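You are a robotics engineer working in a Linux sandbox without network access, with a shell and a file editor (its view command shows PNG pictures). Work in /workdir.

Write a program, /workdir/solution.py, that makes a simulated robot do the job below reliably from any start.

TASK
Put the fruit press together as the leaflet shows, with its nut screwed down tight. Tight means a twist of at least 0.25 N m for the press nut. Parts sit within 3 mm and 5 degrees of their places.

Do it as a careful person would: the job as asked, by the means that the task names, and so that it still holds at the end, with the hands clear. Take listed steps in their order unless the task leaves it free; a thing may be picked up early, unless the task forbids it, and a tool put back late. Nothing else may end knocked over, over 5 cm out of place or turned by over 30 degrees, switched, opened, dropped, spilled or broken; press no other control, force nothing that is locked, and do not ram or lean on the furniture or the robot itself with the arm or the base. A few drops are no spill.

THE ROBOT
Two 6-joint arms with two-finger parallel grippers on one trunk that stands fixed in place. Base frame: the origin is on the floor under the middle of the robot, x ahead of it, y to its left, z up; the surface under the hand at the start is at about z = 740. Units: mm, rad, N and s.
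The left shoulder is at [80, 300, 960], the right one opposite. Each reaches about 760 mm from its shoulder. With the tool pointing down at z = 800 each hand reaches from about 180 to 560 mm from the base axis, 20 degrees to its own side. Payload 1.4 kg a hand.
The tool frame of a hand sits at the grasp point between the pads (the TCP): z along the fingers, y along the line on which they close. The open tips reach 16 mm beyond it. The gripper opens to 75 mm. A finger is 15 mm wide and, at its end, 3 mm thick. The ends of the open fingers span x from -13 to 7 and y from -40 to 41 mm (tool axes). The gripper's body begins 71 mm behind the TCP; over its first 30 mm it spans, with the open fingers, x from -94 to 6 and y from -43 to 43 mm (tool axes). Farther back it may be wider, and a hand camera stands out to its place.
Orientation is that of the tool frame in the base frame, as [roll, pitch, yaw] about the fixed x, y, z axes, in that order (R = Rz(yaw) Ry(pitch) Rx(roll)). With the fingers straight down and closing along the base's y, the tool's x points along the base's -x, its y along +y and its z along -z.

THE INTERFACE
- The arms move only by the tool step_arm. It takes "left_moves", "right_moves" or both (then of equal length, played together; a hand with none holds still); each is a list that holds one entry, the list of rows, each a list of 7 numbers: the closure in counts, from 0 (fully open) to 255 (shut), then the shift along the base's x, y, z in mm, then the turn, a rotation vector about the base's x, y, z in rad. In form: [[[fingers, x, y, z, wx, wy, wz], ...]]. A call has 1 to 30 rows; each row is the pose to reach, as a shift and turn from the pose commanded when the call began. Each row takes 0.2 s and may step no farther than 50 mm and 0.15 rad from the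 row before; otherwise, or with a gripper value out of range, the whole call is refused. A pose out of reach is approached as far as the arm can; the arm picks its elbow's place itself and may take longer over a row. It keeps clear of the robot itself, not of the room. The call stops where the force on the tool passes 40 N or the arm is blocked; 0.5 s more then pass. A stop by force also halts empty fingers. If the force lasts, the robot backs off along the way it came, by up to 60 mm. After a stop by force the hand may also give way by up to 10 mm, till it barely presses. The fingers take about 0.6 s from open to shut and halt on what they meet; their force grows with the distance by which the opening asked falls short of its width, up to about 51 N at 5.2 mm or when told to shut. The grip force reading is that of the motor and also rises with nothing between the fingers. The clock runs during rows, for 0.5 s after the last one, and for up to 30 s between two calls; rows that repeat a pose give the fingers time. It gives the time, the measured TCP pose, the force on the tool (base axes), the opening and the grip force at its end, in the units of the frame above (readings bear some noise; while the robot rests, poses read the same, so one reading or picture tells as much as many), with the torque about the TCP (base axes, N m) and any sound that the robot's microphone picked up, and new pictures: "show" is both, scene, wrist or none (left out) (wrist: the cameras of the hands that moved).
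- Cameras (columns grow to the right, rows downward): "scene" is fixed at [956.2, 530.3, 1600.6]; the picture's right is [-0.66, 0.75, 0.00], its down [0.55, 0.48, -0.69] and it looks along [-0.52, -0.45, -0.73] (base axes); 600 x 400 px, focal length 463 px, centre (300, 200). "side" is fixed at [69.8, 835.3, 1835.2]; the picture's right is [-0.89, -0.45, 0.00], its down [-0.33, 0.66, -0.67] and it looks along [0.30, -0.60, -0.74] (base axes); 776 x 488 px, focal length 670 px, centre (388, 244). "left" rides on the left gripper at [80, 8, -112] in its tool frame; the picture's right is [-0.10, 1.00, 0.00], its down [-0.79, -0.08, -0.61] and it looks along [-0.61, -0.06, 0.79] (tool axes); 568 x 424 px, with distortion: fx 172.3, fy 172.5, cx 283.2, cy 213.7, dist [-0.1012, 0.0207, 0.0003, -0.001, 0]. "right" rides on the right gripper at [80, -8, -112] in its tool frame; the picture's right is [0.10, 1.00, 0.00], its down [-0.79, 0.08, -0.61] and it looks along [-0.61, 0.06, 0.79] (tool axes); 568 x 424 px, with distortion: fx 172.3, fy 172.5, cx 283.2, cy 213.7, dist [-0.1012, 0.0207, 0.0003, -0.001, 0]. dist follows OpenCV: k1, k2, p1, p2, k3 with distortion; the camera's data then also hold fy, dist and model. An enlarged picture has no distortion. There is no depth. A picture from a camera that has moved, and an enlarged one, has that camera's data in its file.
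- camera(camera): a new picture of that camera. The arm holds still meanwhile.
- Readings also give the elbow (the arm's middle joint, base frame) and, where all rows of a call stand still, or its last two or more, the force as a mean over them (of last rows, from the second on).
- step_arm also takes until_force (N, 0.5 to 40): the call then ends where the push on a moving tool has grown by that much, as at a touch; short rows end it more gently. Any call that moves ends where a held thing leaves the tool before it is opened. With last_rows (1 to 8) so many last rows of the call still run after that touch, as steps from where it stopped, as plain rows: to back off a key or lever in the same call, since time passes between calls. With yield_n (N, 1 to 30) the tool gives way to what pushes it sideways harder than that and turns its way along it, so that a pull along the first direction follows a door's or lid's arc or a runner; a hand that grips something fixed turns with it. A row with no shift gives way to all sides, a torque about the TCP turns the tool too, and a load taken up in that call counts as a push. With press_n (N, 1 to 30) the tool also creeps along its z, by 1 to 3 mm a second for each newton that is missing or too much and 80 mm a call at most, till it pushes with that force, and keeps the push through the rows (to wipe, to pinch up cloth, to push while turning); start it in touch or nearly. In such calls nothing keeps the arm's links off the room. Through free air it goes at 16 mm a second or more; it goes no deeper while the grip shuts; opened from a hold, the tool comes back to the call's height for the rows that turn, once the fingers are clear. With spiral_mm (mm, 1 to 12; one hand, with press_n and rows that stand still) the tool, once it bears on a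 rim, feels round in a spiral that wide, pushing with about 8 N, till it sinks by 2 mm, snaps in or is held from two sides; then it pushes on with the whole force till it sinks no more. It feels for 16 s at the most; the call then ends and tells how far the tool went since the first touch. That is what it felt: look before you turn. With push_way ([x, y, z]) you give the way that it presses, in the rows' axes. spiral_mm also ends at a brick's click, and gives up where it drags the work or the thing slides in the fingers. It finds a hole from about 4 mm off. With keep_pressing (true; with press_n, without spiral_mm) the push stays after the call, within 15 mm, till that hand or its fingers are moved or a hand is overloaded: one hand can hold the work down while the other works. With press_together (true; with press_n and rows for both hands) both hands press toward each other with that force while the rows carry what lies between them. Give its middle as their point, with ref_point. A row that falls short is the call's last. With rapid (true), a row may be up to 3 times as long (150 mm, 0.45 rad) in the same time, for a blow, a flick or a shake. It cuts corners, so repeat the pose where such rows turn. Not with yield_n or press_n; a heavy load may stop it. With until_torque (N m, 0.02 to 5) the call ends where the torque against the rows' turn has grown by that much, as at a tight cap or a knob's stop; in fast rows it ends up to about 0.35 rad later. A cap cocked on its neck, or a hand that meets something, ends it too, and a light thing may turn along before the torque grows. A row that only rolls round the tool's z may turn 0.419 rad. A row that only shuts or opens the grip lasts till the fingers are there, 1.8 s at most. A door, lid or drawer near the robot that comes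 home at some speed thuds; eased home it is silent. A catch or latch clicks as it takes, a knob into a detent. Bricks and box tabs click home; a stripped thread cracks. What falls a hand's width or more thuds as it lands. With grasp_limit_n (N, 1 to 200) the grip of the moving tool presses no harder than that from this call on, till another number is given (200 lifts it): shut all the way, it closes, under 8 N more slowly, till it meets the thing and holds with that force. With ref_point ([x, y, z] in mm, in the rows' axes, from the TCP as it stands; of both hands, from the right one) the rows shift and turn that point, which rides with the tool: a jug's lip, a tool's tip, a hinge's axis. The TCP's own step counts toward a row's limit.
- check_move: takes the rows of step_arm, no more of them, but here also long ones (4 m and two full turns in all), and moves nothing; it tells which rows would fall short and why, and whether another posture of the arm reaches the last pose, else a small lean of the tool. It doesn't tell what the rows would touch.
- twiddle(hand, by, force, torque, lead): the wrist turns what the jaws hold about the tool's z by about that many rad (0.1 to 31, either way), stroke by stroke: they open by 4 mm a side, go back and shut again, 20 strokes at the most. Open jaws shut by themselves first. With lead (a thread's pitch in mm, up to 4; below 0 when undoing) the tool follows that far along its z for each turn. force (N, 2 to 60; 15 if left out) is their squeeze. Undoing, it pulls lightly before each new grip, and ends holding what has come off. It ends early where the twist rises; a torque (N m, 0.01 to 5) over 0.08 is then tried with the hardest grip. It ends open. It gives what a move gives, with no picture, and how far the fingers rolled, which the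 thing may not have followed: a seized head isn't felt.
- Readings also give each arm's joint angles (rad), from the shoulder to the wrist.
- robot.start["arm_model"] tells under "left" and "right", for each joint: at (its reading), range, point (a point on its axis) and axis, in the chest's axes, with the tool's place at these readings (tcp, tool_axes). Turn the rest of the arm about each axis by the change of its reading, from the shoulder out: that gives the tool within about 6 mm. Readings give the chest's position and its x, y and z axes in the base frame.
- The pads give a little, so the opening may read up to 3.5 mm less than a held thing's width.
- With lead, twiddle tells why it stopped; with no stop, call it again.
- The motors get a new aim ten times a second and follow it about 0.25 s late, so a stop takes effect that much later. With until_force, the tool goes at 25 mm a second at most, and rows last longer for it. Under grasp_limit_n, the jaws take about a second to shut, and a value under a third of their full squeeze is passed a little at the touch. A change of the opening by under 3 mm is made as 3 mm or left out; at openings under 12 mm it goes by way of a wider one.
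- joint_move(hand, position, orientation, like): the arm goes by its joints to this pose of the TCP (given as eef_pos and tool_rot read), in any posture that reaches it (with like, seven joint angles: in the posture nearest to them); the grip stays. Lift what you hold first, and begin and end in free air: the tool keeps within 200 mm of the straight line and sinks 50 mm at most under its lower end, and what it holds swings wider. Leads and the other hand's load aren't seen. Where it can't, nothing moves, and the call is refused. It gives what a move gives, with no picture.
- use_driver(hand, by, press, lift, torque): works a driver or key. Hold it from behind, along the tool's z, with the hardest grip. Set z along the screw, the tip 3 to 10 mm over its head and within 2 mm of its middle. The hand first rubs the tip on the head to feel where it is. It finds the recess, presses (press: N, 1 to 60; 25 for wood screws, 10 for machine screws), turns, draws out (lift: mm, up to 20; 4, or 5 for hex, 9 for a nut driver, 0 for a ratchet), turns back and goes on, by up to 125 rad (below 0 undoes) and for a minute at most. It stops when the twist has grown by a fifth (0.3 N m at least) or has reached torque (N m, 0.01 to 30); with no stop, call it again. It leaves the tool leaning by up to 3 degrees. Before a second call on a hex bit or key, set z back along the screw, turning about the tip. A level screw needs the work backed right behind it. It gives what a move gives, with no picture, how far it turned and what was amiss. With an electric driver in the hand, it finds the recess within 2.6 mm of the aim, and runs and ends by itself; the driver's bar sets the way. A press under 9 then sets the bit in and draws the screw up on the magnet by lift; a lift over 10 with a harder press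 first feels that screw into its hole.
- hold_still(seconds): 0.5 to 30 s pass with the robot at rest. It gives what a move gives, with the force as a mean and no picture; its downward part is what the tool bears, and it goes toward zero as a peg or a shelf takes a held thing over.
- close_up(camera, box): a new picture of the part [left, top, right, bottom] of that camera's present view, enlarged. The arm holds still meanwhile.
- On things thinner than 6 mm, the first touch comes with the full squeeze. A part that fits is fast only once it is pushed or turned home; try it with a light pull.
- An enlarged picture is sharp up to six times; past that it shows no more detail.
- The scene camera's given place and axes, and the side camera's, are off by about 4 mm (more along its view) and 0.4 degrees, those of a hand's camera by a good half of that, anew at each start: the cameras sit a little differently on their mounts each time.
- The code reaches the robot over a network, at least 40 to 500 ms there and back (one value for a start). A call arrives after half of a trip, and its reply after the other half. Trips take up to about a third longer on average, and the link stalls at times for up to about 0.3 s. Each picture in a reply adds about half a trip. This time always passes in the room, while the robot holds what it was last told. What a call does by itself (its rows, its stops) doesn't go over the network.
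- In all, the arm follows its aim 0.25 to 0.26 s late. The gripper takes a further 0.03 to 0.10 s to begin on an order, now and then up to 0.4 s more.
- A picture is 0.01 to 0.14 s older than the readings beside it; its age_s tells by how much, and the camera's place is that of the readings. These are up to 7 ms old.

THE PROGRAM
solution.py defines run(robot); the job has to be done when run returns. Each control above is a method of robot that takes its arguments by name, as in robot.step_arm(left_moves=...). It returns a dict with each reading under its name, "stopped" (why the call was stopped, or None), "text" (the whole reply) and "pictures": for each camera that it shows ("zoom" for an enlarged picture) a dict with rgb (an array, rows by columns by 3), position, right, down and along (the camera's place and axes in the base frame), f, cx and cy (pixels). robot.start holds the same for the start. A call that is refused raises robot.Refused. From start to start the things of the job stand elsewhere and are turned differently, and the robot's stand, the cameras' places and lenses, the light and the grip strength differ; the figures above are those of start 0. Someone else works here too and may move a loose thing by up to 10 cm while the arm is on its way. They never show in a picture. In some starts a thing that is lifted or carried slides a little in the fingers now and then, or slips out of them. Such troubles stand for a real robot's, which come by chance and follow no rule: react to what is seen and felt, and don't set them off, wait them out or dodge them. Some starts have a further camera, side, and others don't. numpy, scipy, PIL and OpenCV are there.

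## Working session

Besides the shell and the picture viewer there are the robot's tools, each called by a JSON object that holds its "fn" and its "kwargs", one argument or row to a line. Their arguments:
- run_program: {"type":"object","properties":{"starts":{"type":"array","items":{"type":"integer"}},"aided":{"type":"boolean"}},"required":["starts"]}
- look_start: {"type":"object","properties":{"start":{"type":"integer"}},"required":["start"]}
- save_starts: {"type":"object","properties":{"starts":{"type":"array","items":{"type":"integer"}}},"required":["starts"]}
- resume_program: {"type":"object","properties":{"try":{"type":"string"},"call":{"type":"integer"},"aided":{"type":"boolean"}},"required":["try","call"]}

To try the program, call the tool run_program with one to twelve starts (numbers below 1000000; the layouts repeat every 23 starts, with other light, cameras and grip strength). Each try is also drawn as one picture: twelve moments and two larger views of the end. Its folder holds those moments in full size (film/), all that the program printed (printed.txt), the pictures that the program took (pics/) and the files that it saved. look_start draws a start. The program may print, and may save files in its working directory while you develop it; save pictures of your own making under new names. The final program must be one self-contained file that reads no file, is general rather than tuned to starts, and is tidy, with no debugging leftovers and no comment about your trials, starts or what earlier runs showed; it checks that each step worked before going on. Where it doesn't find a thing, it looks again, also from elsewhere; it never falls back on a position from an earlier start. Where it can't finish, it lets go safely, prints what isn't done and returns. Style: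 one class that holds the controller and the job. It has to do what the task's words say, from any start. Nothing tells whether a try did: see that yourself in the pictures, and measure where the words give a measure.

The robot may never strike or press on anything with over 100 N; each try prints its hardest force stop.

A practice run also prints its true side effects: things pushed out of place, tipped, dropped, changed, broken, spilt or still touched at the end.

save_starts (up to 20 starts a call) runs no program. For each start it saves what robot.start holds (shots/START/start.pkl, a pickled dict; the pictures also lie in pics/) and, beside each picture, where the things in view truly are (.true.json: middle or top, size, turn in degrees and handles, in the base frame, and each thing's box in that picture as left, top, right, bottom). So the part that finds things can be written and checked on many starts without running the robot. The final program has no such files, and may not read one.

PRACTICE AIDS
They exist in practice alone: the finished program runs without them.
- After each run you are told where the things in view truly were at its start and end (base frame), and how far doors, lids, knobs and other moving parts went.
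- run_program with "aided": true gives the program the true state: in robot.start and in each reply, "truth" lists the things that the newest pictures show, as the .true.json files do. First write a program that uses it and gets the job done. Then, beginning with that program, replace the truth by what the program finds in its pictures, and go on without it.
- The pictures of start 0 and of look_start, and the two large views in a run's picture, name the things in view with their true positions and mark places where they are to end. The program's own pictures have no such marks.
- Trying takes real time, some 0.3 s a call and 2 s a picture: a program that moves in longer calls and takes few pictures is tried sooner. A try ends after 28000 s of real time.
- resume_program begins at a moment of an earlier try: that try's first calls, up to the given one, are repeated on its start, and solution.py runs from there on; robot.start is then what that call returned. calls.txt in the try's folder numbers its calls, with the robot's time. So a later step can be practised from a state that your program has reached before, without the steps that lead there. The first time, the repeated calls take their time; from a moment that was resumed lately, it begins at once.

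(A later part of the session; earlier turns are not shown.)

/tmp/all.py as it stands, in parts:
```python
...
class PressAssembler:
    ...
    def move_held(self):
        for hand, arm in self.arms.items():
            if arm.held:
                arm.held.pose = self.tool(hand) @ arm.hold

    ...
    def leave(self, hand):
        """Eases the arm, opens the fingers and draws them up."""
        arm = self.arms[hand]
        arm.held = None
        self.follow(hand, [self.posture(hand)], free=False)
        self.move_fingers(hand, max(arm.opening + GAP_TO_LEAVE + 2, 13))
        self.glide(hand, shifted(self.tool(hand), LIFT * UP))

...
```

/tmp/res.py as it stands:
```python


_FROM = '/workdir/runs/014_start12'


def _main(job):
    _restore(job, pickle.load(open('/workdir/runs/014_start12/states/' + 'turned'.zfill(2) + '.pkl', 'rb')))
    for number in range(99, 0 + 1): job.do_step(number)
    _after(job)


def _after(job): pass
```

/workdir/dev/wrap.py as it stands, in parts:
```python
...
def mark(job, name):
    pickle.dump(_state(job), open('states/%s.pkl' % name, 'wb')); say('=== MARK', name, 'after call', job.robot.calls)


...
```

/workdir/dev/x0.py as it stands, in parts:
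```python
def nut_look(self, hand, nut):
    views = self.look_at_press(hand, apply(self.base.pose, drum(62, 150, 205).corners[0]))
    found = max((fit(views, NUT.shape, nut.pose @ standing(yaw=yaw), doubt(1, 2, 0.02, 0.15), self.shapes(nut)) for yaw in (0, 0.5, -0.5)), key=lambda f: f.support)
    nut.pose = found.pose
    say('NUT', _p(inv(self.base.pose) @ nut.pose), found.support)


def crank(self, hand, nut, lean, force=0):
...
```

```bash
cd /workdir && cat dev/wrap.py dev/res.sh dev/build.sh dev/lg.sh dev/sub.py dev/off.py
```

```text
# ======================================================================== dev wrapper
import pickle, time, traceback, os, sys
np.set_printoptions(precision=2, suppress=True, linewidth=200)
_D = SimpleNamespace(log=None, t0=time.time(), clock=0, n=0, depth=0, job=None, truth=[], quiet=0, rec=None, last=None)
_NAMES = {id(v.shape): k for k, v in list(globals().items()) if hasattr(v, 'shape') and hasattr(v, 'skin')}


def say(*a):
    print('%6.1f %5.0f ' % (_D.clock, time.time() - _D.t0) + ' ' * _D.depth, *a, file=_D.log, flush=True)


def _p(T):
    return '[%.1f %.1f %.1f y%.1f t%.1f]' % (*T[:3, 3], np.degrees(yaw_of(T)), np.degrees(tilt_of(T)))


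def _x(x):
    return '[%.1f %.1f %.1f | %.1f %.1f %.1f]' % (*x[:3], *np.degrees(x[3:]))


def _s(a):
    if isinstance(a, np.ndarray) and a.shape == (4, 4): return _p(a)
    if isinstance(a, np.ndarray): return str(a.ravel()) if a.size < 7 else '<%s>' % (a.shape,)
    if hasattr(a, 'part'): return a.part.name + _p(a.pose)
    if hasattr(a, 'skin'): return a.name
    if hasattr(a, 'rgb'): return 'v%d' % a.number
    if isinstance(a, (list, tuple)): return '(' + ' '.join(map(_s, a[:6])) + ')'
    if isinstance(a, (float, np.floating)): return '%.2f' % a
    if isinstance(a, (str, int, bool, type(None))): return str(a)
    if isinstance(a, SimpleNamespace) and not hasattr(a, 'planes'): return '{' + ' '.join(k + '=' + _s(v) for k, v in vars(a).items()) + '}'
    return '.'


class _Robot:
    def __init__(s, robot): s.robot, s.start, s.Refused, s.calls = robot, robot.start, robot.Refused, 0

    def __getattr__(s, name):
        def call(**kw):
            r = getattr(s.robot, name)(**kw); s.calls += 1
            _D.clock = r.get('clock', _D.clock); _D.last = r
            if r.get('truth'): _D.truth = r['truth']
            extra = [l for l in r['text'].split('\n') if not l.startswith(('left_', 'right_', 'clock', 'chest', 'truth', 'left joints', 'right joints'))]
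            if name != 'close_up' and (r.get('stopped') or any(extra)): say('ROBOT', name, r.get('stopped'), extra)
            return r
        return call


def _draw(view, shape, T, others, text):
    im = (255 * (view.rgb / 255) ** 0.7).astype(np.uint8)
    E = visible_edges(view, shape, T, others)
    if len(E.uv):
        for uv, w, g in zip(E.uv, E.way, nearest_peaks(*edge_peaks(view, E, 4), np.zeros(len(E.uv)), 1.2)[1]):
            t = w[::-1] * [1, -1]
            cv2.line(im, tuple(np.rint((uv - t) * 16).astype(int)), tuple(np.rint((uv + t) * 16).astype(int)), (0, 255, 255) if g > .4 else (255, 0, 255), 1, cv2.LINE_AA, 4)
    cv2.putText(im, text, (3, 30), 0, .5, (255, 255, 0))
    return im[..., ::-1]


_TRUTH = {'STAVE': 'oak stave', 'PLATE': 'half plate', 'BLOCK': 'press block', 'HOOP': 'steel hoop', 'COLLAR': 'thrust collar'}


def _truth(name, T):
    near = [t for t in _D.truth if t['name'] == _TRUTH.get(name)]
    if not near: return ''
    c = apply(T, {'STAVE': [0, 0, 50], 'PLATE': [29.5, 0, 21], 'BLOCK': [0, 0, 33], 'HOOP': [0, 0, 11.5], 'COLLAR': [0, 0, 8]}[name])
    t = min(near, key=lambda t: np.linalg.norm(c - t['centre']))
    return 'TRUE-EST %s yaw %s tilt %s' % (np.array(t['centre']) - c, t['yaw'], t['tilt'])


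_fit = fit


def fit(views, shape, prior, cov, others, **kw):
    f = _fit(views, shape, prior, cov, others, **kw)
    if not _D.quiet:
        name = _NAMES.get(id(shape), 'shape')
        say('fit', name, _s(views), 'sup %.2f n %d' % (f.support, f.count), _x(offset(f.pose, prior)), _p(f.pose), _truth(name, f.pose))
        for v in views: cv2.imwrite('fits/%03d_%s.jpg' % (v.number, name), _draw(v, shape, f.pose, others, '%s %.2f' % (name, f.support)))
        pickle.dump(('fit', name, [(v.number, v.camera) for v in views], prior, cov, [(_NAMES.get(id(s)), T) for s, T in others], f.pose, f.support), _D.rec); _D.rec.flush()
    return f


def _wrap(name, quiet=False, result=True):
    if not hasattr(PressAssembler, name): return
    inner = getattr(PressAssembler, name)

    def outer(self, *a, **kw):
        say(name, *map(_s, a), *(k + '=' + _s(v) for k, v in kw.items())); _D.depth += 1; _D.quiet += quiet
        try: r = inner(self, *a, **kw)
        except RuntimeError as e:
            if not hasattr(e, 'said'): say('TROUBLE', e); e.said = True
            raise
        finally: _D.depth -= 1; _D.quiet -= quiet
        if r is not None and result: say(' ->', _s(r))
        return r
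    setattr(PressAssembler, name, outer)


_look, _follow = PressAssembler.look, PressAssembler.follow


def _dev_look(self, camera, points):
    v = _look(self, camera, points); _D.n += 1; v.number = _D.n
    pic = dict(_D.last['pictures']['zoom']); pic['rgb'] = cv2.imencode('.png', pic['rgb'])[1]
    pickle.dump(('view', v.number, camera, pic, v.camera, {h: (a.opening, self.tool(h)) for h, a in self.arms.items()}), _D.rec); _D.rec.flush()
    return v


def _dev_follow(self, hand, postures, *a, **kw):
    q0 = self.posture(hand)
    try: return _follow(self, hand, postures, *a, **kw)
    finally:
        arm = self.arms[hand]; T = forward(hand, postures[-1]); pt = arm.hold[:3, 3] if arm.held else PAD
        say('.', 'call', self.robot.calls, hand[0], len(postures), 'miss', apply(self.tool(hand), pt) - apply(T, pt), 'F', arm.force, 'open %.1f' % arm.opening)
        pickle.dump(('move', hand, q0, np.array(postures), self.posture(hand), inverse(hand, arm.aim), arm.joints, arm.force, _D.last[hand + '_moment'], self.load(hand), kw), _D.rec)


PressAssembler.look, PressAssembler.follow = _dev_look, _dev_follow
for _n in 'park calibrate learn_fingers survey travel do_step choose relay take put examine_hold lower jiggle leave sits hunt recover tighten start_thread crank'.split(): _wrap(_n)
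_wrap('find', quiet=True); _wrap('find_base', quiet=True)


def _state(job):
    return dict(errors=job.errors, cov=job.cov, mounts=job.mounts, working=job.working, bias={h: a.bias for h, a in job.arms.items()},
                aim={h: a.aim for h, a in job.arms.items()}, closure={h: a.closure for h, a in job.arms.items()}, calls=job.robot.calls, bench=job.bench,
                things=[(_NAMES[id(t.part.shape)], t.pose, t.placed) for t in job.things],
                held={h: ([t is a.held for t in job.things].index(True), a.hold, a.width) for h, a in job.arms.items() if a.held})


def _restore(job, st):
    job.errors, job.cov, job.mounts, job.working = st['errors'], st['cov'], st['mounts'], st['working']
    job.things = [SimpleNamespace(part=globals()[n], pose=T, placed=p, lost=False) for n, T, p in st['things']]; job.base = job.things[0]
    for h, a in job.arms.items(): a.bias, a.aim, a.closure, a.astray = st['bias'][h], st['aim'][h], st['closure'][h], False
    job.robot.calls = st['calls']; job.bench = st['bench']
    for h, (i, hold, width) in st.get('held', {}).items(): job.arms[h].held, job.arms[h].hold, job.arms[h].width = job.things[i], hold, width


def mark(job, name):
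    pickle.dump(_state(job), open('states/%s.pkl' % name, 'wb')); say('=== MARK', name, 'after call', job.robot.calls)


if hasattr(PressAssembler, 'do_step'):
    _do_step = PressAssembler.do_step

    def _dev_step(self, number):
        pickle.dump(_state(self), open('states/%02d.pkl' % number, 'wb')); say('=== STEP', number, 'after call', self.robot.calls)
        return _do_step(self, number)
    PressAssembler.do_step = _dev_step


def _main(job):
    job.assemble()


def run(robot):
    _D.log = open('log.txt', 'w'); _D.rec = open('rec.pkl', 'wb'); _D.t0 = time.time()
    for d in ('fits', 'states'): os.makedirs(d, exist_ok=True)
    if 'scene' not in robot.start['pictures'] or 'left' not in robot.start['pictures']:
        robot.start['pictures'].update(pickle.load(open(_FROM + '/states/pictures.pkl', 'rb')))
    pickle.dump({k: v for k, v in robot.start['pictures'].items() if k != 'zoom'}, open('states/pictures.pkl', 'wb'))
    _D.job = job = PressAssembler(_Robot(robot)); _D.last = robot.start
    try: _main(job)
    except Exception: say(traceback.format_exc()); print(traceback.format_exc()[-300:])
    pickle.dump(_state(job), open('states/end.pkl', 'wb')); say('END cpu %.0f' % time.process_time())
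#!/bin/bash
# res.sh RUN STEP LAST [extra]: build a solution that resumes RUN at STEP and goes on till LAST; prints the call to resume at
cat > /tmp/res.py <<X


_FROM = '/workdir/runs/$1'


def _main(job):
    _restore(job, pickle.load(open('/workdir/runs/$1/states/' + '$2'.zfill(2) + '.pkl', 'rb')))
    for number in range(${FROM:-$2}, $3 + 1): job.do_step(number)
    _after(job)


def _after(job): pass
X
/workdir/dev/build.sh /tmp/res.py $4
python -c "
import pickle;print('call',pickle.load(open('/workdir/runs/$1/states/'+'$2'.zfill(2)+'.pkl','rb'))['calls'])"
#!/bin/bash
# build.sh [final | extra files...]
cd /workdir
if [ "$1" = final ]; then cat src/*.py > solution.py; else cat src/*.py dev/wrap.py "$@" > solution.py; fi
python -c "
import ast;ast.parse(open('solution.py').read())" && wc -l solution.py
#!/bin/bash
# lg.sh RUN STEP [STEP2]: compact log of steps
f=/workdir/runs/$1/log.txt
sed -n "/=== STEP $2 /,/=== STEP $((${3:-$2}+1)) /p" $f | grep -v "^ \[\|fit BASE\|do_step\| take {\| put {\| sits {\|choose" | cut -c14-${W:-190}
def sub(f,a,b):
    f='/workdir/'+f; s=open(f).read(); assert s.count(a)==1,(f,a,s.count(a)); open(f,'w').write(s.replace(a,b))
def cut(f,a,b,new):
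    "replace from the start of a up to (not including) b"
    f='/workdir/'+f; s=open(f).read(); assert s.count(a)==1,(f,a,s.count(a)); i=s.index(a); j=s.index(b,i+1) if b else len(s); open(f,'w').write(s[:i]+new+s[j:])
import os
os.environ['OMP_NUM_THREADS']=os.environ['OPENBLAS_NUM_THREADS']='1'
import pickle, time, sys, json, glob
from PIL import Image
open('/tmp/all.py','w').write(''.join(open(f).read() for f in sorted(glob.glob('/workdir/src/*.py'))))
for _f in ('/tmp/all.py','/workdir/dev/tools.py'): exec(compile(open(_f).read(),_f,'exec'))
cv2.setNumThreads(1)
np.set_printoptions(precision=2,suppress=True,linewidth=190,legacy='1.25')
def records(run):
    with open(f'/workdir/runs/{run}/rec.pkl','rb') as f:
        while True:
            try: yield pickle.load(f)
            except Exception: return
def views_of(run,want=None):
    V={}
    for r in records(run):
        if r[0]=='view' and (want is None or r[1] in want):
            _,n,name,pic,cam,arms=r; pic['rgb']=cv2.imdecode(pic['rgb'],1); v=new_view(pic); v.name=name; v.camera=cam; v.number=n; v.arms=arms; v.raw=pic['rgb']
            for h,(o,T) in arms.items():
                v.screens.append((gripper_shape(round(o)),T))
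                if h!=name: v.screens.append((arm_shape(h,inverse(h,T)),np.eye(4)))
            V[n]=v
    return V
def job_of(run,state='end',cls=None):
    st=pickle.load(open(f'/workdir/runs/{run}/states/{state}.pkl','rb'))
    class R: start=pickle.load(open('/workdir/shots/0/start.pkl','rb'))
    job=(cls or PressAssembler)(R)
    job.errors, job.cov, job.mounts = st['errors'], st['cov'], st['mounts']
    job.things=[SimpleNamespace(part=globals()[n],pose=T,placed=p,lost=False) for n,T,p in st['things']]; job.base=job.things[0]
    job.bench=np.vstack([apply(t.pose,t.part.skin) for t in job.things])
    return job
def P(T): return '[%.1f %.1f %.1f y%.1f t%.1f]' % (*T[:3, 3], np.degrees(yaw_of(T)), np.degrees(tilt_of(T)))
def X(x): return '[%.1f %.1f %.1f | %.1f %.1f %.1f]' % (*x[:3], *np.degrees(x[3:]))
```

```bash
cd /workdir && cat dev/x0.py dev/x1.py dev/x2.py; ls runs; ls start0 start0/pics
```

```text
def nut_look(self, hand, nut):
    views = self.look_at_press(hand, apply(self.base.pose, drum(62, 150, 205).corners[0]))
    found = max((fit(views, NUT.shape, nut.pose @ standing(yaw=yaw), doubt(1, 2, 0.02, 0.15), self.shapes(nut)) for yaw in (0, 0.5, -0.5)), key=lambda f: f.support)
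    nut.pose = found.pose
    say('NUT', _p(inv(self.base.pose) @ nut.pose), found.support)


def crank(self, hand, nut, lean, force=0):
    centre = self.base.pose[:3, 3]
    bearing = np.arctan2(*(centre - SHOULDER[hand])[1::-1])
    R = tool_turn(bearing, lean)
    tip = np.array([0, 0, 15.0])

    def at(angle, up=0):
        return pose(np.r_[centre[:2], nut.pose[2, 3] + BAR_HEIGHT - 9 + up] + CRANK_RADIUS * about(2, bearing + angle)[:, 0] - R @ tip, R)

    def angle_now():
        d = apply(self.tool(hand), tip) - centre
        return (np.arctan2(d[1], d[0]) - bearing + 1.2) % (2 * np.pi) - 1.2

    start = (yaw_of(nut.pose) - bearing - 0.5) % np.pi + 0.5 + 0.6
    self.set_fingers(hand, 0)
    self.travel(hand, at(start, 32))
    self.glide(hand, at(start))
    angle = start
    while angle > 0.15:
        angles = np.linspace(angle, max(angle - 0.5, 0.1), 4)[1:]
        self.follow(hand, inverse(hand, np.array([at(a) for a in angles])), free=False)
        angle = angles[-1]
        lag = (angle_now() - angle) * CRANK_RADIUS
        say('lag %.1f' % lag, 'M', _D.last[hand + '_moment'])
        if lag > 12:
            mark(self, 'stall')
            return True
    self.glide(hand, at(angle + 0.15), free=False)
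    self.glide(hand, at(angle + 0.15, 32))
    nut.pose = standing(*centre[:2], nut.pose[2, 3] - 1.5, bearing + angle - 0.25)


def stroke(self, hand, by, push, parts=3):
    B = self.base.pose; arm = self.arms[hand]; nut = arm.held
    z, yaw = nut.pose[2, 3], yaw_of(nut.pose)
    way = inverse(hand, np.array([standing(*B[:2, 3], z, yaw - a) @ inv(arm.hold) for a in np.linspace(0, by, int(abs(by) / 0.1) + 2)[1:]]))
    ok = np.cumprod(self.room(hand, way) > 0.05).astype(bool)
    for part in np.array_split(way[ok], parts):
        self.follow(hand, part, push=-push * UP, free=False)
        say('M', _D.last[hand + '_moment'], _p(inv(B) @ nut.pose))


def pull(self, hand, force=2.5):
    nut = self.arms[hand].held; T = self.tool(hand)
    self.follow(hand, [self.posture(hand)] * 2, push=force * UP, free=False)
    say('PULL', _p(inv(self.base.pose) @ nut.pose))
    self.glide(hand, T, free=False)




def nut_look(self, hand, nut):
    views = self.look_at_press(hand, apply(self.base.pose, drum(62, 150, 205).corners[0]))
    found = max((fit(views, NUT.shape, nut.pose @ standing(yaw=yaw), doubt(1, 2, 0.02, 0.15), self.shapes(nut)) for yaw in (0, 0.5, -0.5)), key=lambda f: f.support)
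    nut.pose = found.pose
    say('NUT', _p(inv(self.base.pose) @ nut.pose), found.support)


def crank(self, hand, nut, lean, force=0):
    centre = self.base.pose[:3, 3]
    bearing = np.arctan2(*(centre - SHOULDER[hand])[1::-1])
    R = tool_turn(bearing, lean)
    tip = np.array([0, 0, 15.0])

    def at(angle, up=0):
        return pose(np.r_[centre[:2], nut.pose[2, 3] + BAR_HEIGHT - 9 + up] + CRANK_RADIUS * about(2, bearing + angle)[:, 0] - R @ tip, R)

    def angle_now():
        d = apply(self.tool(hand), tip) - centre
        return (np.arctan2(d[1], d[0]) - bearing + 1.2) % (2 * np.pi) - 1.2

    start = (yaw_of(nut.pose) - bearing - 0.5) % np.pi + 0.5 + 0.6
    self.set_fingers(hand, 0)
    self.travel(hand, at(start, 32))
    self.glide(hand, at(start))
    angle = start
    while angle > 0.15:
        angles = np.linspace(angle, max(angle - 0.5, 0.1), 4)[1:]
        self.follow(hand, inverse(hand, np.array([at(a) for a in angles])), free=False)
        angle = angles[-1]
        lag = (angle_now() - angle) * CRANK_RADIUS
        say('lag %.1f' % lag, 'M', _D.last[hand + '_moment'])
        if lag > 12:
            mark(self, 'stall')
            return True
    self.glide(hand, at(angle + 0.15), free=False)
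    self.glide(hand, at(angle + 0.15, 32))
    nut.pose = standing(*centre[:2], nut.pose[2, 3] - 1.5, bearing + angle - 0.25)


def _after(self):
    plan = self.choose(NUT, [STEPS[17][1]])
    hand, nut, arm = plan.hand, plan.thing, self.arms[plan.hand]
    self.take(plan)
    leave, self.leave = self.leave, lambda hand: None
    self.put(plan)
    self.move_held()
    mark(self, 'on')
    T = self.tool(hand)
    B = self.base.pose
    way = inverse(hand, np.array([B @ standing(yaw=-a) @ inv(B) @ T for a in np.arange(0.1, 2.0, 0.1)]))
    ok = np.cumprod(self.room(hand, way) > 0.1).astype(bool)
    say('stroke', ok.sum())
    self.follow(hand, way[ok], push=-3 * UP, free=False)
    say('M', _D.last[hand + '_moment'], _p(inv(B) @ nut.pose))
    self.follow(hand, [self.posture(hand)] * 2, push=6 * UP, free=False)
    say('M', _D.last[hand + '_moment'], _p(inv(B) @ nut.pose))
    self.follow(hand, [self.posture(hand)] * 2, push=-1 * UP, free=False)
    leave(hand)
    for k in range(10):
        nut_look(self, hand, nut)
        if crank(self, hand, nut, 0.75):
            break
    nut_look(self, hand, nut)


def nut_look(self, hand, nut):
    views = self.look_at_press(hand, apply(self.base.pose, drum(62, 150, 205).corners[0]))
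    found = max((fit(views, NUT.shape, nut.pose @ standing(yaw=yaw), doubt(1, 2, 0.02, 0.15), self.shapes(nut)) for yaw in (0, 0.5, -0.5)), key=lambda f: f.support)
    nut.pose = found.pose
    say('NUT', _p(inv(self.base.pose) @ nut.pose), found.support)


def crank(self, hand, nut, lean, force=0):
    centre = self.base.pose[:3, 3]
    bearing = np.arctan2(*(centre - SHOULDER[hand])[1::-1])
    R = tool_turn(bearing, lean)
    tip = np.array([0, 0, 15.0])

    def at(angle, up=0):
        return pose(np.r_[centre[:2], nut.pose[2, 3] + BAR_HEIGHT - 9 + up] + CRANK_RADIUS * about(2, bearing + angle)[:, 0] - R @ tip, R)

    def angle_now():
        d = apply(self.tool(hand), tip) - centre
        return (np.arctan2(d[1], d[0]) - bearing + 1.2) % (2 * np.pi) - 1.2

    start = (yaw_of(nut.pose) - bearing - 0.5) % np.pi + 0.5 + 0.6
    self.set_fingers(hand, 0)
    self.travel(hand, at(start, 32))
    self.glide(hand, at(start))
    angle = start
    while angle > 0.15:
        angles = np.linspace(angle, max(angle - 0.5, 0.1), 4)[1:]
        self.follow(hand, inverse(hand, np.array([at(a) for a in angles])), free=False)
        angle = angles[-1]
        lag = (angle_now() - angle) * CRANK_RADIUS
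        say('lag %.1f' % lag, 'M', _D.last[hand + '_moment'])
        if lag > 12:
            mark(self, 'stall')
            return True
    self.glide(hand, at(angle + 0.15), free=False)
    self.glide(hand, at(angle + 0.15, 32))
    nut.pose = standing(*centre[:2], nut.pose[2, 3] - 1.5, bearing + angle - 0.25)


def stroke(self, hand, by, push, parts=3):
    B = self.base.pose; arm = self.arms[hand]; nut = arm.held
    z, yaw = nut.pose[2, 3], yaw_of(nut.pose)
    way = inverse(hand, np.array([standing(*B[:2, 3], z, yaw - a) @ inv(arm.hold) for a in np.linspace(0, by, int(abs(by) / 0.1) + 2)[1:]]))
    ok = np.cumprod(self.room(hand, way) > 0.05).astype(bool)
    for part in np.array_split(way[ok], parts):
        self.follow(hand, part, push=-push * UP, free=False)
        say('M', _D.last[hand + '_moment'], _p(inv(B) @ nut.pose))


def pull(self, hand, force=2.5):
    nut = self.arms[hand].held; T = self.tool(hand)
    self.follow(hand, [self.posture(hand)] * 2, push=force * UP, free=False)
    say('PULL', _p(inv(self.base.pose) @ nut.pose))
    self.glide(hand, T, free=False)


def _after(self):
    hand = 'left'; self.move_held()
    stroke(self, hand, -1.5, 8)
    stroke(self, hand, 1.5, 8)
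    pull(self, hand)
    stroke(self, hand, -1.5, 3)
    stroke(self, hand, 1.5, 15)
    pull(self, hand)
002_start0
003_start0
003_start1
003_start12
003_start15
003_start3
003_start9
004_start0
004_start12
004_start3
005_start0
005_start12
005_start3
006_start12
007_start0
007_start3
008_start0
008_start1
008_start10
008_start11
008_start13
008_start14
008_start2
008_start4
008_start5
008_start6
008_start7
008_start8
009_start0
009_start1
009_start12
010_start12
011_start12
012_start12
013_start12
014_start12
015_start12
start0:
pics

start0/pics:
000_left.json
000_left.png
000_right.json
000_right.png
000_scene.json
000_scene.png
000_side.json
000_side.png
```

```bash
cd /workdir && cat runs/015_start12/log.txt | cut -c1-200; cat runs/015_start12/printed.txt | tail -20; ls runs/015_start12 runs/015_start12/film; tail -60 runs/014_start12/log.txt | cut -c1-200
```

```text
 800.6     4  . call 420 l 6 miss [ 0.28 -2.14 -1.47] F [3.9 0.  4.3] open 33.0
 800.6     4  M [-0.25, 0.34, -0.75] [0.3 -2.1 160.6 y-57.7 t0.7]
 802.6     7  . call 421 l 5 miss [ 1.27 -2.76 -2.04] F [4.  3.1 3. ] open 33.3
 802.6     7  M [-0.28, 0.11, -1.14] [1.3 -2.8 160.0 y-32.9 t0.6]
 804.6    10  . call 422 l 5 miss [-2.55  3.25  1.27] F [5.1 6.6 5.9] open 37.1
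 804.6    10  M [0.92, 0.36, -3.72] [-2.5 3.3 163.3 y-19.2 t10.0]
 806.8    13  . call 423 l 4 miss [-2.06  1.01  3.14] F [ 0.1 -0.7  4.4] open 33.3
 806.8    13  M [0.19, -0.05, 0.05] [-2.1 1.0 166.5 y-41.2 t1.0]
 808.5    16  . call 424 l 4 miss [-1.5   1.53  1.18] F [-5.9  2.4  4.1] open 33.3
 808.5    16  M [0.04, -0.27, 0.06] [-1.5 1.5 164.5 y-62.6 t0.8]
 810.3    19  . call 425 l 4 miss [-0.58  1.51  0.7 ] F [-7.5  3.1  3.8] open 33.3
 810.3    19  M [-0.01, -0.42, 0.03] [-0.6 1.5 164.0 y-84.2 t0.7]
 812.0    22  . call 426 l 2 miss [1.96 0.32 4.16] F [-5.2  2.4 -7.9] open 33.3
 812.0    22  PULL [1.4 1.8 168.2 y-84.4 t1.0]
 813.1    23  . call 427 l 1 miss [ 1.47 -0.13  3.87] F [ 1.4  0.  -3.6] open 33.3
 815.4    27  . call 428 l 6 miss [-0.98  0.7   0.37] F [ 0.8 -0.4  0.2] open 33.3
 815.4    27  M [0.27, -0.02, -0.04] [-1.0 0.7 168.3 y-52.7 t0.4]
 817.4    30  . call 429 l 5 miss [-1.57  0.38  0.12] F [-3.7  3.8 -1. ] open 33.3
 817.4    30  M [0.01, 0.14, -0.1] [-1.6 0.4 168.0 y-25.5 t0.5]
 819.3    33  . call 430 l 5 miss [-2.08  0.03  0.43] F [0.3 2.  0.3] open 33.3
 819.3    33  M [0.05, 0.06, -0.07] [-2.1 0.0 168.3 y0.9 t0.3]
 821.9    37  . call 431 l 6 miss [-4.47  0.42 -4.48] F [ 2.3 -4.2 11. ] open 33.3
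 821.9    37  M [0.29, 0.09, 0.1] [-4.5 0.4 163.8 y-31.6 t0.7]
 824.0    40  . call 432 l 5 miss [-3.08  1.65 -5.73] F [-0.8 -0.1 12.6] open 33.0
 824.0    40  M [-0.03, -0.09, -0.01] [-3.1 1.7 162.6 y-58.7 t1.2]
 826.0    43  . call 433 l 5 miss [-0.31  1.96 -6.35] F [-1.3  1.  11.1] open 33.0
 826.0    43  M [0.21, -0.2, 0.09] [-0.3 2.0 162.0 y-85.1 t1.4]
 827.7    46  . call 434 l 2 miss [2.34 0.76 5.57] F [-10.5   4.2  -7.8] open 33.0
 827.7    46  PULL [2.0 2.7 167.5 y-85.7 t1.2]
 828.9    48  . call 435 l 1 miss [ 1.42 -0.28  5.27] F [-5.5  2.4 -5.9] open 33.0
 828.9    48  END cpu 1
runs/015_start12:
calls.txt
film
film.png
fits
log.txt
printed.txt
rec.pkl
solution.py
states

runs/015_start12/film:
00_758s.png
01_758s.png
02_758s.png
03_798s.png
04_798s.png
05_798s.png
06_798s.png
07_798s.png
08_798s.png
09_829s.png
10_829s.png
11_829s.png
   0.0     0  choose nut ([0.0 0.0 150.1 y0.0 t0.0])
   0.0     0   -> {thing=nut[387.0 337.3 740.0 y94.9 t0.0] hand=left merit=4.03 start=[387.0 337.3 740.0 y94.9 t0.0] end=[0.0 0.0 150.1 y-45.0 t0.0] shifts=[ 0.  0. 30.  0.  0. 20.] final=True tool=[-
   0.0     0  17 [-7.8 0.0 29.9 y180.0 t135.0] -6.1000000000000005
   0.0     0  take {thing=nut[387.0 337.3 740.0 y94.9 t0.0] hand=left merit=4.03 start=[387.0 337.3 740.0 y94.9 t0.0] end=[0.0 0.0 150.1 y4.8 t0.0] shifts=[ 0.  0. 30.  0.  0. 20.] final=True tool=[-7
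   0.0     0   travel left [387.7 329.6 809.9 y-85.1 t135.0]
 766.0     6    . call 401 l 22 miss [-4.94  0.69 -1.48] F [-1.2 -0.2  0.8] open 47.6
 766.0     7   fit NUT (v1) sup 0.78 n 149 [-3.9 0.0 0.7 | 0.1 0.5 -0.1] [383.1 337.3 740.7 y94.8 t0.5] 
 768.0     8   . call 403 l 1 miss [-0.05  0.74 -0.33] F [ 0.3 -0.2  1.5] open 47.6
 769.6    10   . call 404 l 3 miss [-0.78  0.26 -1.31] F [-0.1  0.3  0.8] open 47.6
 773.0    14   . call 406 l 4 miss [-0.95  0.31  1.8 ] F [ 1.7  0.4 -5.3] open 33.7
 773.0    14  put {thing=nut[381.6 337.0 771.9 y94.6 t0.8] hand=left merit=4.03 start=[387.0 337.3 740.0 y94.9 t0.0] end=[0.0 0.0 150.1 y4.8 t0.0] shifts=[ 0.  0. 30.  0.  0. 20.] final=True tool=[-7.
 773.0    14   travel left [514.9 -50.7 951.7 y-175.1 t135.1]
 778.1    21    . call 407 l 20 miss [ 3.13 -1.82  6.58] F [-5.   4.4 -4.1] open 33.7
 778.1    21   examine_hold left
 778.1    22    fit BASE (v2) sup 0.76 n 606 [0.0 -0.0 -0.0 | 0.0 0.0 -0.0] [522.4 -50.1 740.0 y0.1 t0.0] 
 778.1    24    fit BASE (v3) sup 0.64 n 129 [0.1 1.0 0.5 | 0.0 -0.0 0.0] [522.5 -49.1 740.5 y0.1 t0.0] 
 778.1    24    fit NUT (v2 v3) sup 0.61 n 279 [-2.0 -0.4 1.4 | 0.5 -0.8 -0.6] [523.5 -53.2 927.6 y4.1 t1.8] 
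 781.3    26   . call 410 l 2 miss [0.84 0.68 0.34] F [-3.4  2.6 -3.1] open 33.7
 782.5    27   . call 411 l 1 miss [ 3.18 -0.91  3.83] F [ 0.9 -1.8 -2.7] open 33.7
 783.8    29   . call 412 l 1 miss [-0.26 -0.12  0.08] F [ 0.4 -0.9 -2.7] open 33.7
 783.8    29   lower left [522.4 -50.1 901.1 y4.9 t0.0] 9.00
 785.3    31    . call 413 l 3 miss [ 1.12 -0.04  6.25] F [ 1.1 -3.  -0.9] open 33.7
 785.3    31    jiggle left [517.3 -50.2 933.1 y-174.2 t135.9] 3
 789.8    36     . call 414 l 17 miss [ 0.53 -0.42  0.99] F [-1.3  0.2 -1.1] open 33.7
 789.8    36    -> True
 789.8    36  === MARK on after call 414
 789.8    36  stroke 16
 791.7    38  . call 415 l 4 miss [0.37 0.2  0.99] F [ 3.  -3.5  1.3] open 33.7
 791.7    38  M [0.02, -0.08, 0.08] [0.7 -0.4 164.8 y-18.1 t0.2]
 793.3    40  . call 416 l 3 miss [0.48 0.23 0.55] F [ 0.3 -1.5  1.4] open 33.7
 793.3    40  M [-0.05, -0.07, 0.05] [0.6 -0.5 164.4 y-35.4 t0.4]
 794.9    41  . call 417 l 3 miss [ 0.37  0.54 -0.89] F [-4.6  1.6 -2.3] open 33.7
 794.9    41  M [-0.09, -0.09, 0.04] [0.3 -0.2 162.9 y-52.6 t0.5]
 796.6    44  . call 418 l 3 miss [ 1.14  0.79 -1.38] F [-1.1  0.3 -0.8] open 33.7
 796.6    44  M [-0.08, -0.09, 0.08] [0.9 0.1 162.5 y-69.7 t0.5]
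 798.3    47  . call 419 l 3 miss [ 1.59  0.16 -1.88] F [-6.9  3.  -2.4] open 33.7
 798.3    47  M [-0.08, -0.06, 0.05] [1.1 -0.4 162.0 y-86.9 t0.7]
 798.3    47  === MARK turned after call 419
 798.3    47  examine_hold left
 798.3    49   fit BASE (v4) sup 0.75 n 590 [-0.0 0.0 0.0 | -0.0 0.0 -0.0] [522.4 -50.1 740.0 y0.1 t0.0] 
 798.3    52   fit BASE (v5) sup 0.65 n 246 [1.0 0.6 -1.7 | 0.1 -0.0 0.1] [523.4 -49.5 738.3 y0.2 t0.1] 
 798.3    52   fit NUT (v4 v5) sup 0.66 n 183 [-0.2 1.0 -0.7 | 2.3 0.1 -0.5] [522.5 -50.0 902.8 y-87.4 t1.9] 
 798.3    52  [0.1 0.1 162.8 y-87.5 t1.9]
 801.7    55  . call 422 l 2 miss [ 10.46 -11.27  31.91] F [-3.3  2.2 -4.3] open 33.7
 801.7    55  M [0.01, -0.03, 0.03] [10.5 -11.2 194.7 y-88.3 t3.5]
 801.7    55  END cpu 2
```

View /workdir/start0/pics/000_scene.png

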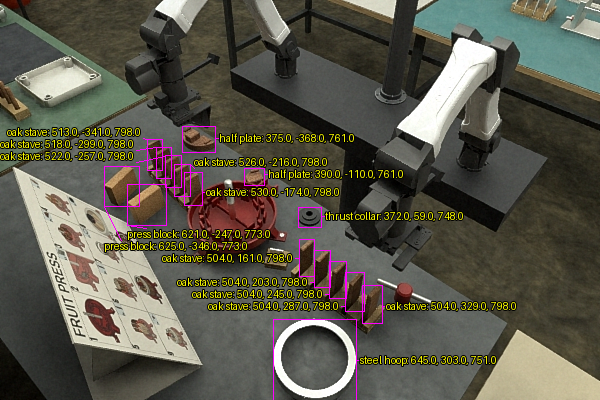

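```bash
cd /workdir && ls pics | tr '\n' ' '; ls runs/014_start12 runs/014_start12/fits runs/002_start0; cat runs/015_start12/calls.txt | tail -22 | cut -c1-250; cat dev/mont.py dev/tools.py
```

```text
c2_a.png c2_b.png c2_c.png c2_d.png c2_e.png c2_f.png c2_g.png c2_h.png c2_i.png c3_leaf.png c3_parts.png c3_survey.png fit_block.png fit_collar.png fit_fing.png fit_holder.png fit_hoop.png fit_nut.png fit_plate.png fit_rack.png fit_stave.png fit_strainer.png m001.png m002.png m003.png m004.png m005.png m006.png m007.png m008.png m009.png m1.png m2.png m3.png m4.png m5.png runs/002_start0:
base_scene.png
calls.txt
film
film.png
hoop_scene.png
leaf_scene.png
leaf_side.png
leaf_side1.png
leaf_side2.png
leaf_side3.png
leaf_side4.png
parts_scene.png
pics
printed.txt
rack_scene.png
solution.py

runs/014_start12:
calls.txt
film
film.png
fits
log.txt
pics
printed.txt
rec.pkl
solution.py
states

runs/014_start12/fits:
001_NUT.jpg
002_BASE.jpg
002_NUT.jpg
003_BASE.jpg
003_NUT.jpg
004_BASE.jpg
004_NUT.jpg
005_BASE.jpg
005_NUT.jpg
414 789.8 s step_arm
415 791.7 s step_arm
416 793.3 s step_arm
417 794.9 s step_arm
418 796.6 s step_arm
419 798.3 s step_arm
420 800.6 s step_arm
421 802.6 s step_arm
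422 804.6 s step_arm
423 806.8 s step_arm
424 808.5 s step_arm
425 810.3 s step_arm
426 812.0 s step_arm
427 813.1 s step_arm
428 815.4 s step_arm
429 817.4 s step_arm
430 819.3 s step_arm
431 821.9 s step_arm
432 824.0 s step_arm
433 826.0 s step_arm
434 827.7 s step_arm
435 828.9 s step_arm
import sys
from PIL import Image, ImageDraw
def mont(files,out,cols=3,w=600,gamma=1.0):
    import os; files=[f for f in files if os.path.exists(f)]
    ims=[Image.open(f).convert('RGB') for f in files]
    ims=[im.resize((w,int(im.height*w/im.width)),Image.LANCZOS) for im in ims]
    h=max(i.height for i in ims); rows=(len(ims)+cols-1)//cols
    W=Image.new('RGB',(w*cols,h*rows))
    for i,(im,f) in enumerate(zip(ims,files)):
        if gamma!=1: im=im.point(lambda v:255*(v/255)**gamma)
        ImageDraw.Draw(im).text((3,3),f[-34:],fill=(255,255,0))
        W.paste(im,((i%cols)*w,(i//cols)*h))
    W.save(out)
if __name__=='__main__':
    a=sys.argv
    mont(a[5:],a[1],int(a[2]),int(a[3]),float(a[4]))
def save(ims,name='pics/a.png',cols=2):
    h=max(i.shape[0] for i in ims); w=max(i.shape[1] for i in ims); rows=(len(ims)+cols-1)//cols
    W=np.zeros((h*rows,w*cols,3),np.uint8)
    for k,i in enumerate(ims): W[(k//cols)*h:(k//cols)*h+i.shape[0],(k%cols)*w:(k%cols)*w+i.shape[1]]=i
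    Image.fromarray(W).save('/workdir/'+name)
def read_pose(r,h): return pose(r[h+'_eef_pos'],Rotation.from_euler('xyz',r[h+'_tool_rot']).as_matrix())
def draw(view,items,others=[],k=1.0,gamma=0.7,text=''):
    im=(255*(view.rgb/255)**gamma).astype(np.uint8); im=cv2.resize(im,None,fx=k,fy=k,interpolation=cv2.INTER_CUBIC)
    for i,(shape,T) in enumerate(items):
        E=visible_edges(view,shape,T,others+items[:i]+items[i+1:])
        if len(E.uv)==0: continue
        w_=nearest_peaks(*edge_peaks(view,E,4),np.zeros(len(E.uv)),1.2)[1]
        for uv,w,g in zip(E.uv,E.way,w_):
            p=(uv+0.5)*k-0.5; t=w[::-1]*[1,-1]*1.0
            cv2.line(im,tuple(np.rint((p-t)*16).astype(int)),tuple(np.rint((p+t)*16).astype(int)),(0,255,255) if g>.4 else (255,0,255),1,cv2.LINE_AA,4)
    cv2.putText(im,text,(3,14),0,.5,(255,255,0))
    return im
def shape_ba(make,D,obs,free,sched=((8,3),(6,2),(5,1.5),(4,1.2),(4,1.2),(4,1.2)),dsig=2.0):
    """obs: dict(view,T,prior,cov,others,[arg]); every obs has its own free pose"""
    D=dict(D); D0=dict(D); n=len(free)
    for span,sig in sched:
        cache={}; H=np.eye(n)/dsig**2; b=-np.array([D[k]-D0[k] for k in free])/dsig**2; back=[]
        for o in obs:
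            arg=o.get('arg',())
            if arg not in cache: cache[arg]=make(D,*arg),[make({**D,k:D[k]+1e-4},*arg) for k in free]
            S,Sd=cache[arg]; v=o['view']; T=o['T']; E=visible_edges(v,S,T,o['others'])
            if len(E.uv)<5: o['w']=0; continue
            tgt,w=nearest_peaks(*edge_peaks(v,E,span),np.zeros(len(E.uv)),sig)
            Jp=np.einsum('na,nak->nk',E.way,pixel_motion(v,apply(T,E.local),T[:3,3])); gl=Jp[:,:3]@T[:3,:3]; eye=apply(inv(T),v.camera[:3,3]); Js=[]
            m0=marks_from(S,eye)[0]
            for s2 in Sd:
                m=marks_from(s2,eye)[0]; dj=((m[E.index,0]-E.local)*gl).sum(1)/1e-4 if len(m)==len(m0) else np.zeros(len(gl))
                Js.append(dj*(np.abs(dj).max()<300))
            Js=np.array(Js).T; W=w/sig**2/4; L=np.linalg.inv(o['cov'])
            A=Jp.T@(Jp*W[:,None])+L; B=Jp.T@(Js*W[:,None]); c=Jp.T@(W*tgt)-L@offset(T,o['prior']); Ai=np.linalg.inv(A)
            H+=Js.T@(Js*W[:,None])-B.T@Ai@B; b+=Js.T@(W*tgt)-B.T@Ai@c; back.append((o,Ai,B,c)); o['w']=w.mean(); o['rms']=np.sqrt((w*tgt**2).sum()/w.sum())
        x=np.linalg.solve(H,b)
        for i,k in enumerate(free): D[k]+=x[i]
        for o,Ai,B,c in back: o['T']=twist(o['T'],Ai@(c-B@x))
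    sd=np.sqrt(np.diag(np.linalg.inv(H)))
    print('n',len(back),'w %.2f rms %.2f'%(np.mean([b[0]['w'] for b in back]),np.mean([b[0]['rms'] for b in back])),', '.join(f'{k}={D[k]:.2f}({s:.2f})' for k,s in zip(free,sd)),flush=True)
    return D
```

View /workdir/runs/015_start12/film/11_829s.png

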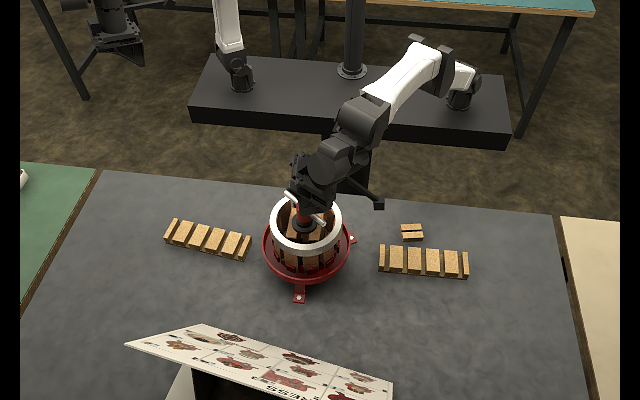

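```bash
cd /workdir && python dev/mont.py pics/m010.png 2 776 0.9 runs/002_start0/leaf_side1.png runs/002_start0/leaf_side2.png runs/002_start0/leaf_side3.png runs/002_start0/leaf_side4.png
```

```text
(no output)
```

View /workdir/pics/m010.png

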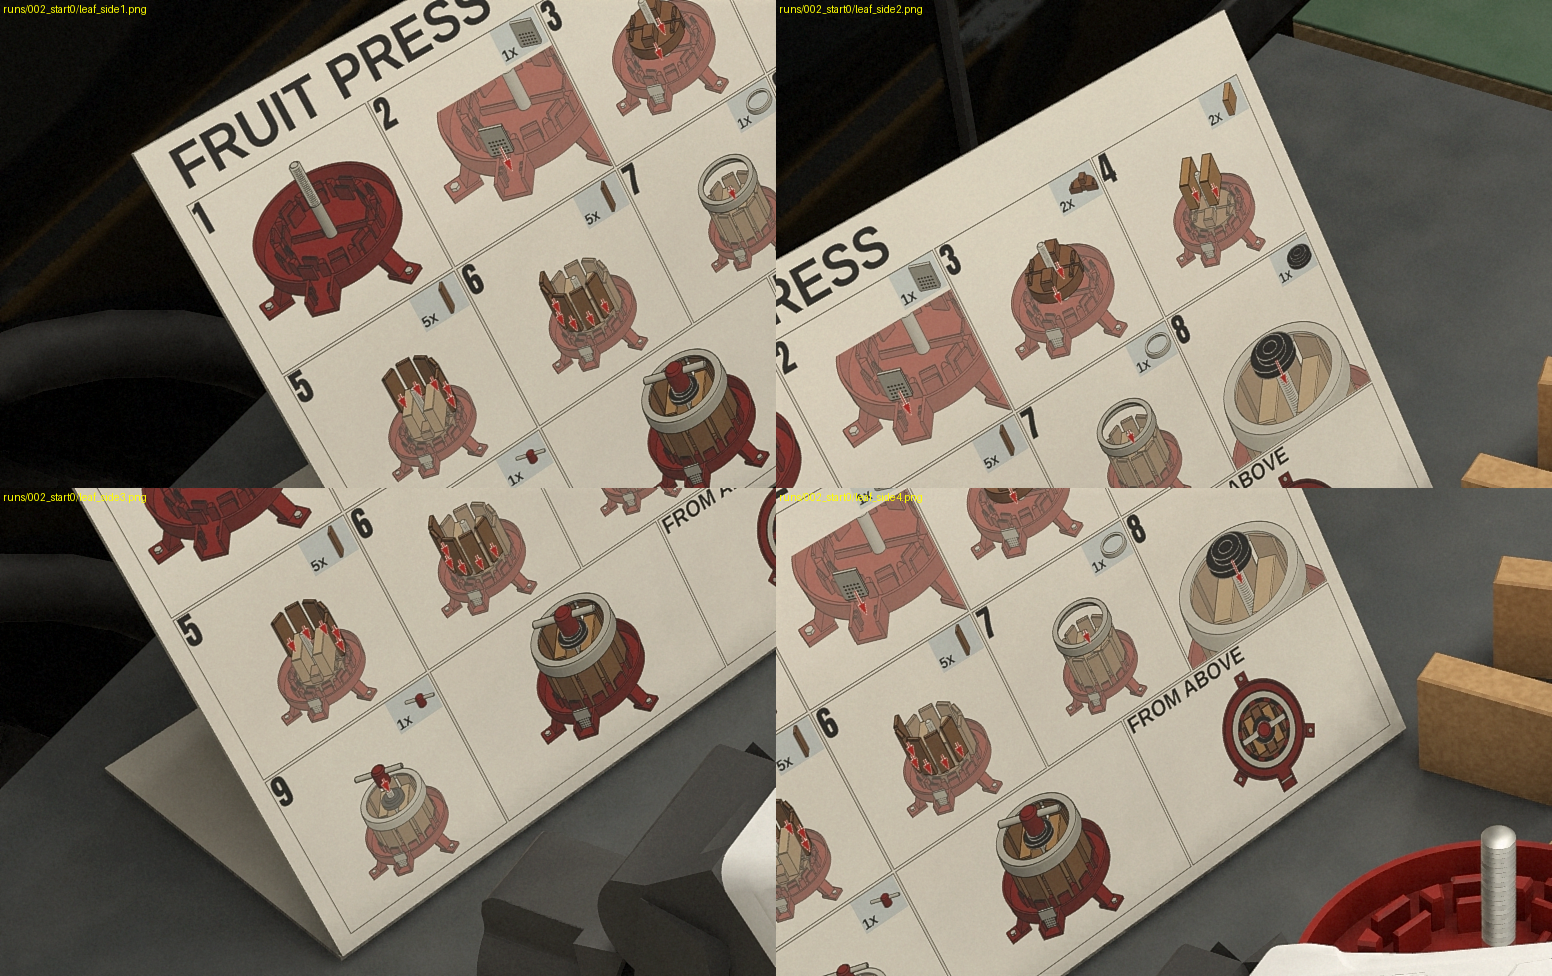

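```bash
cd /workdir && cat dev/x0.py > dev/x3.py && cat >> dev/x3.py <<'E'
def _after(self):
    hand = 'left'; self.move_held()
    nut = self.arms[hand].held
    self.leave(hand)
    mark(self, 'left')
    for k in range(9):
        nut_look(self, hand, nut)
        if crank(self, hand, nut, 0.75):
            break
    nut_look(self, hand, nut)
E
FROM=99 dev/res.sh 014_start12 turned 0 dev/x3.py
```

```text
1664 solution.py
call 419
```

{"fn": "resume_program", "kwargs": {
  "try": "014_start12",
  "call": 419,
  "aided": true
}}

```text
start 12: the program ran to its end; ended at 1021 s after 130 calls; force stops 0; side effects: pr nut is still touched; picture: runs/016_start12/film.png
truly, at the start (base frame, mm): oak stave middle [509.0, 307.0, 798.0], turned -89.0 degrees; oak stave middle [510.0, 265.0, 798.0], turned -89.0 degrees; oak stave middle [511.0, 223.0, 798.0], turned -89.0 degrees; oak stave middle [511.0, 181.0, 798.0], turned -89.0 degrees; oak stave middle [512.0, 139.0, 798.0], turned -89.0 degrees; oak stave middle [527.0, -209.0, 798.0], turned -98.0 degrees; oak stave middle [522.0, -250.0, 798.0], turned -98.0 degrees; oak stave middle [516.0, -292.0, 798.0], turned -98.0 degrees; oak stave middle [510.0, -334.0, 798.0], turned -98.0 degrees; oak stave middle [505.0, -375.0, 798.0], turned -98.0 degrees; steel hoop middle [660.0, 284.0, 751.0], turned -100.0 degrees; half plate middle [377.0, -245.0, 761.0], turned -95.0 degrees; press block middle [651.0, -243.0, 773.0], turned -91.0 degrees; half plate middle [394.0, -399.0, 761.0], turned -118.0 degrees; press block middle [644.0, -338.0, 773.0], turned -93.0 degrees; thrust collar middle [384.0, 94.0, 748.0], turned -81.0 degrees
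truly, at the end (base frame, mm): oak stave middle [457.0, -71.0, 835.0], turned -162.0 degrees; oak stave middle [520.0, 17.0, 835.0], turned -90.0 degrees; oak stave middle [584.0, -30.0, 835.0], turned -162.0 degrees; oak stave middle [456.0, -29.0, 835.0], turned 162.0 degrees; oak stave middle [559.0, 3.0, 835.0], turned -126.0 degrees; oak stave middle [481.0, -104.0, 835.0], turned -126.0 degrees; oak stave middle [481.0, 4.0, 835.0], turned -54.0 degrees; oak stave middle [520.0, -116.0, 835.0], turned -90.0 degrees; oak stave middle [559.0, -103.0, 835.0], turned -54.0 degrees; oak stave middle [584.0, -70.0, 835.0], turned -18.0 degrees; steel hoop middle [519.0, -48.0, 877.0], turned -124.0 degrees; half plate middle [490.0, -49.0, 806.0], turned 90.0 degrees; press block middle [520.0, -25.0, 840.0], turned -90.0 degrees; half plate middle [550.0, -50.0, 806.0], turned -90.0 degrees; press block middle [520.0, -75.0, 840.0], turned -90.0 degrees; thrust collar middle [519.0, -51.0, 881.0], turned -35.0 degrees
```

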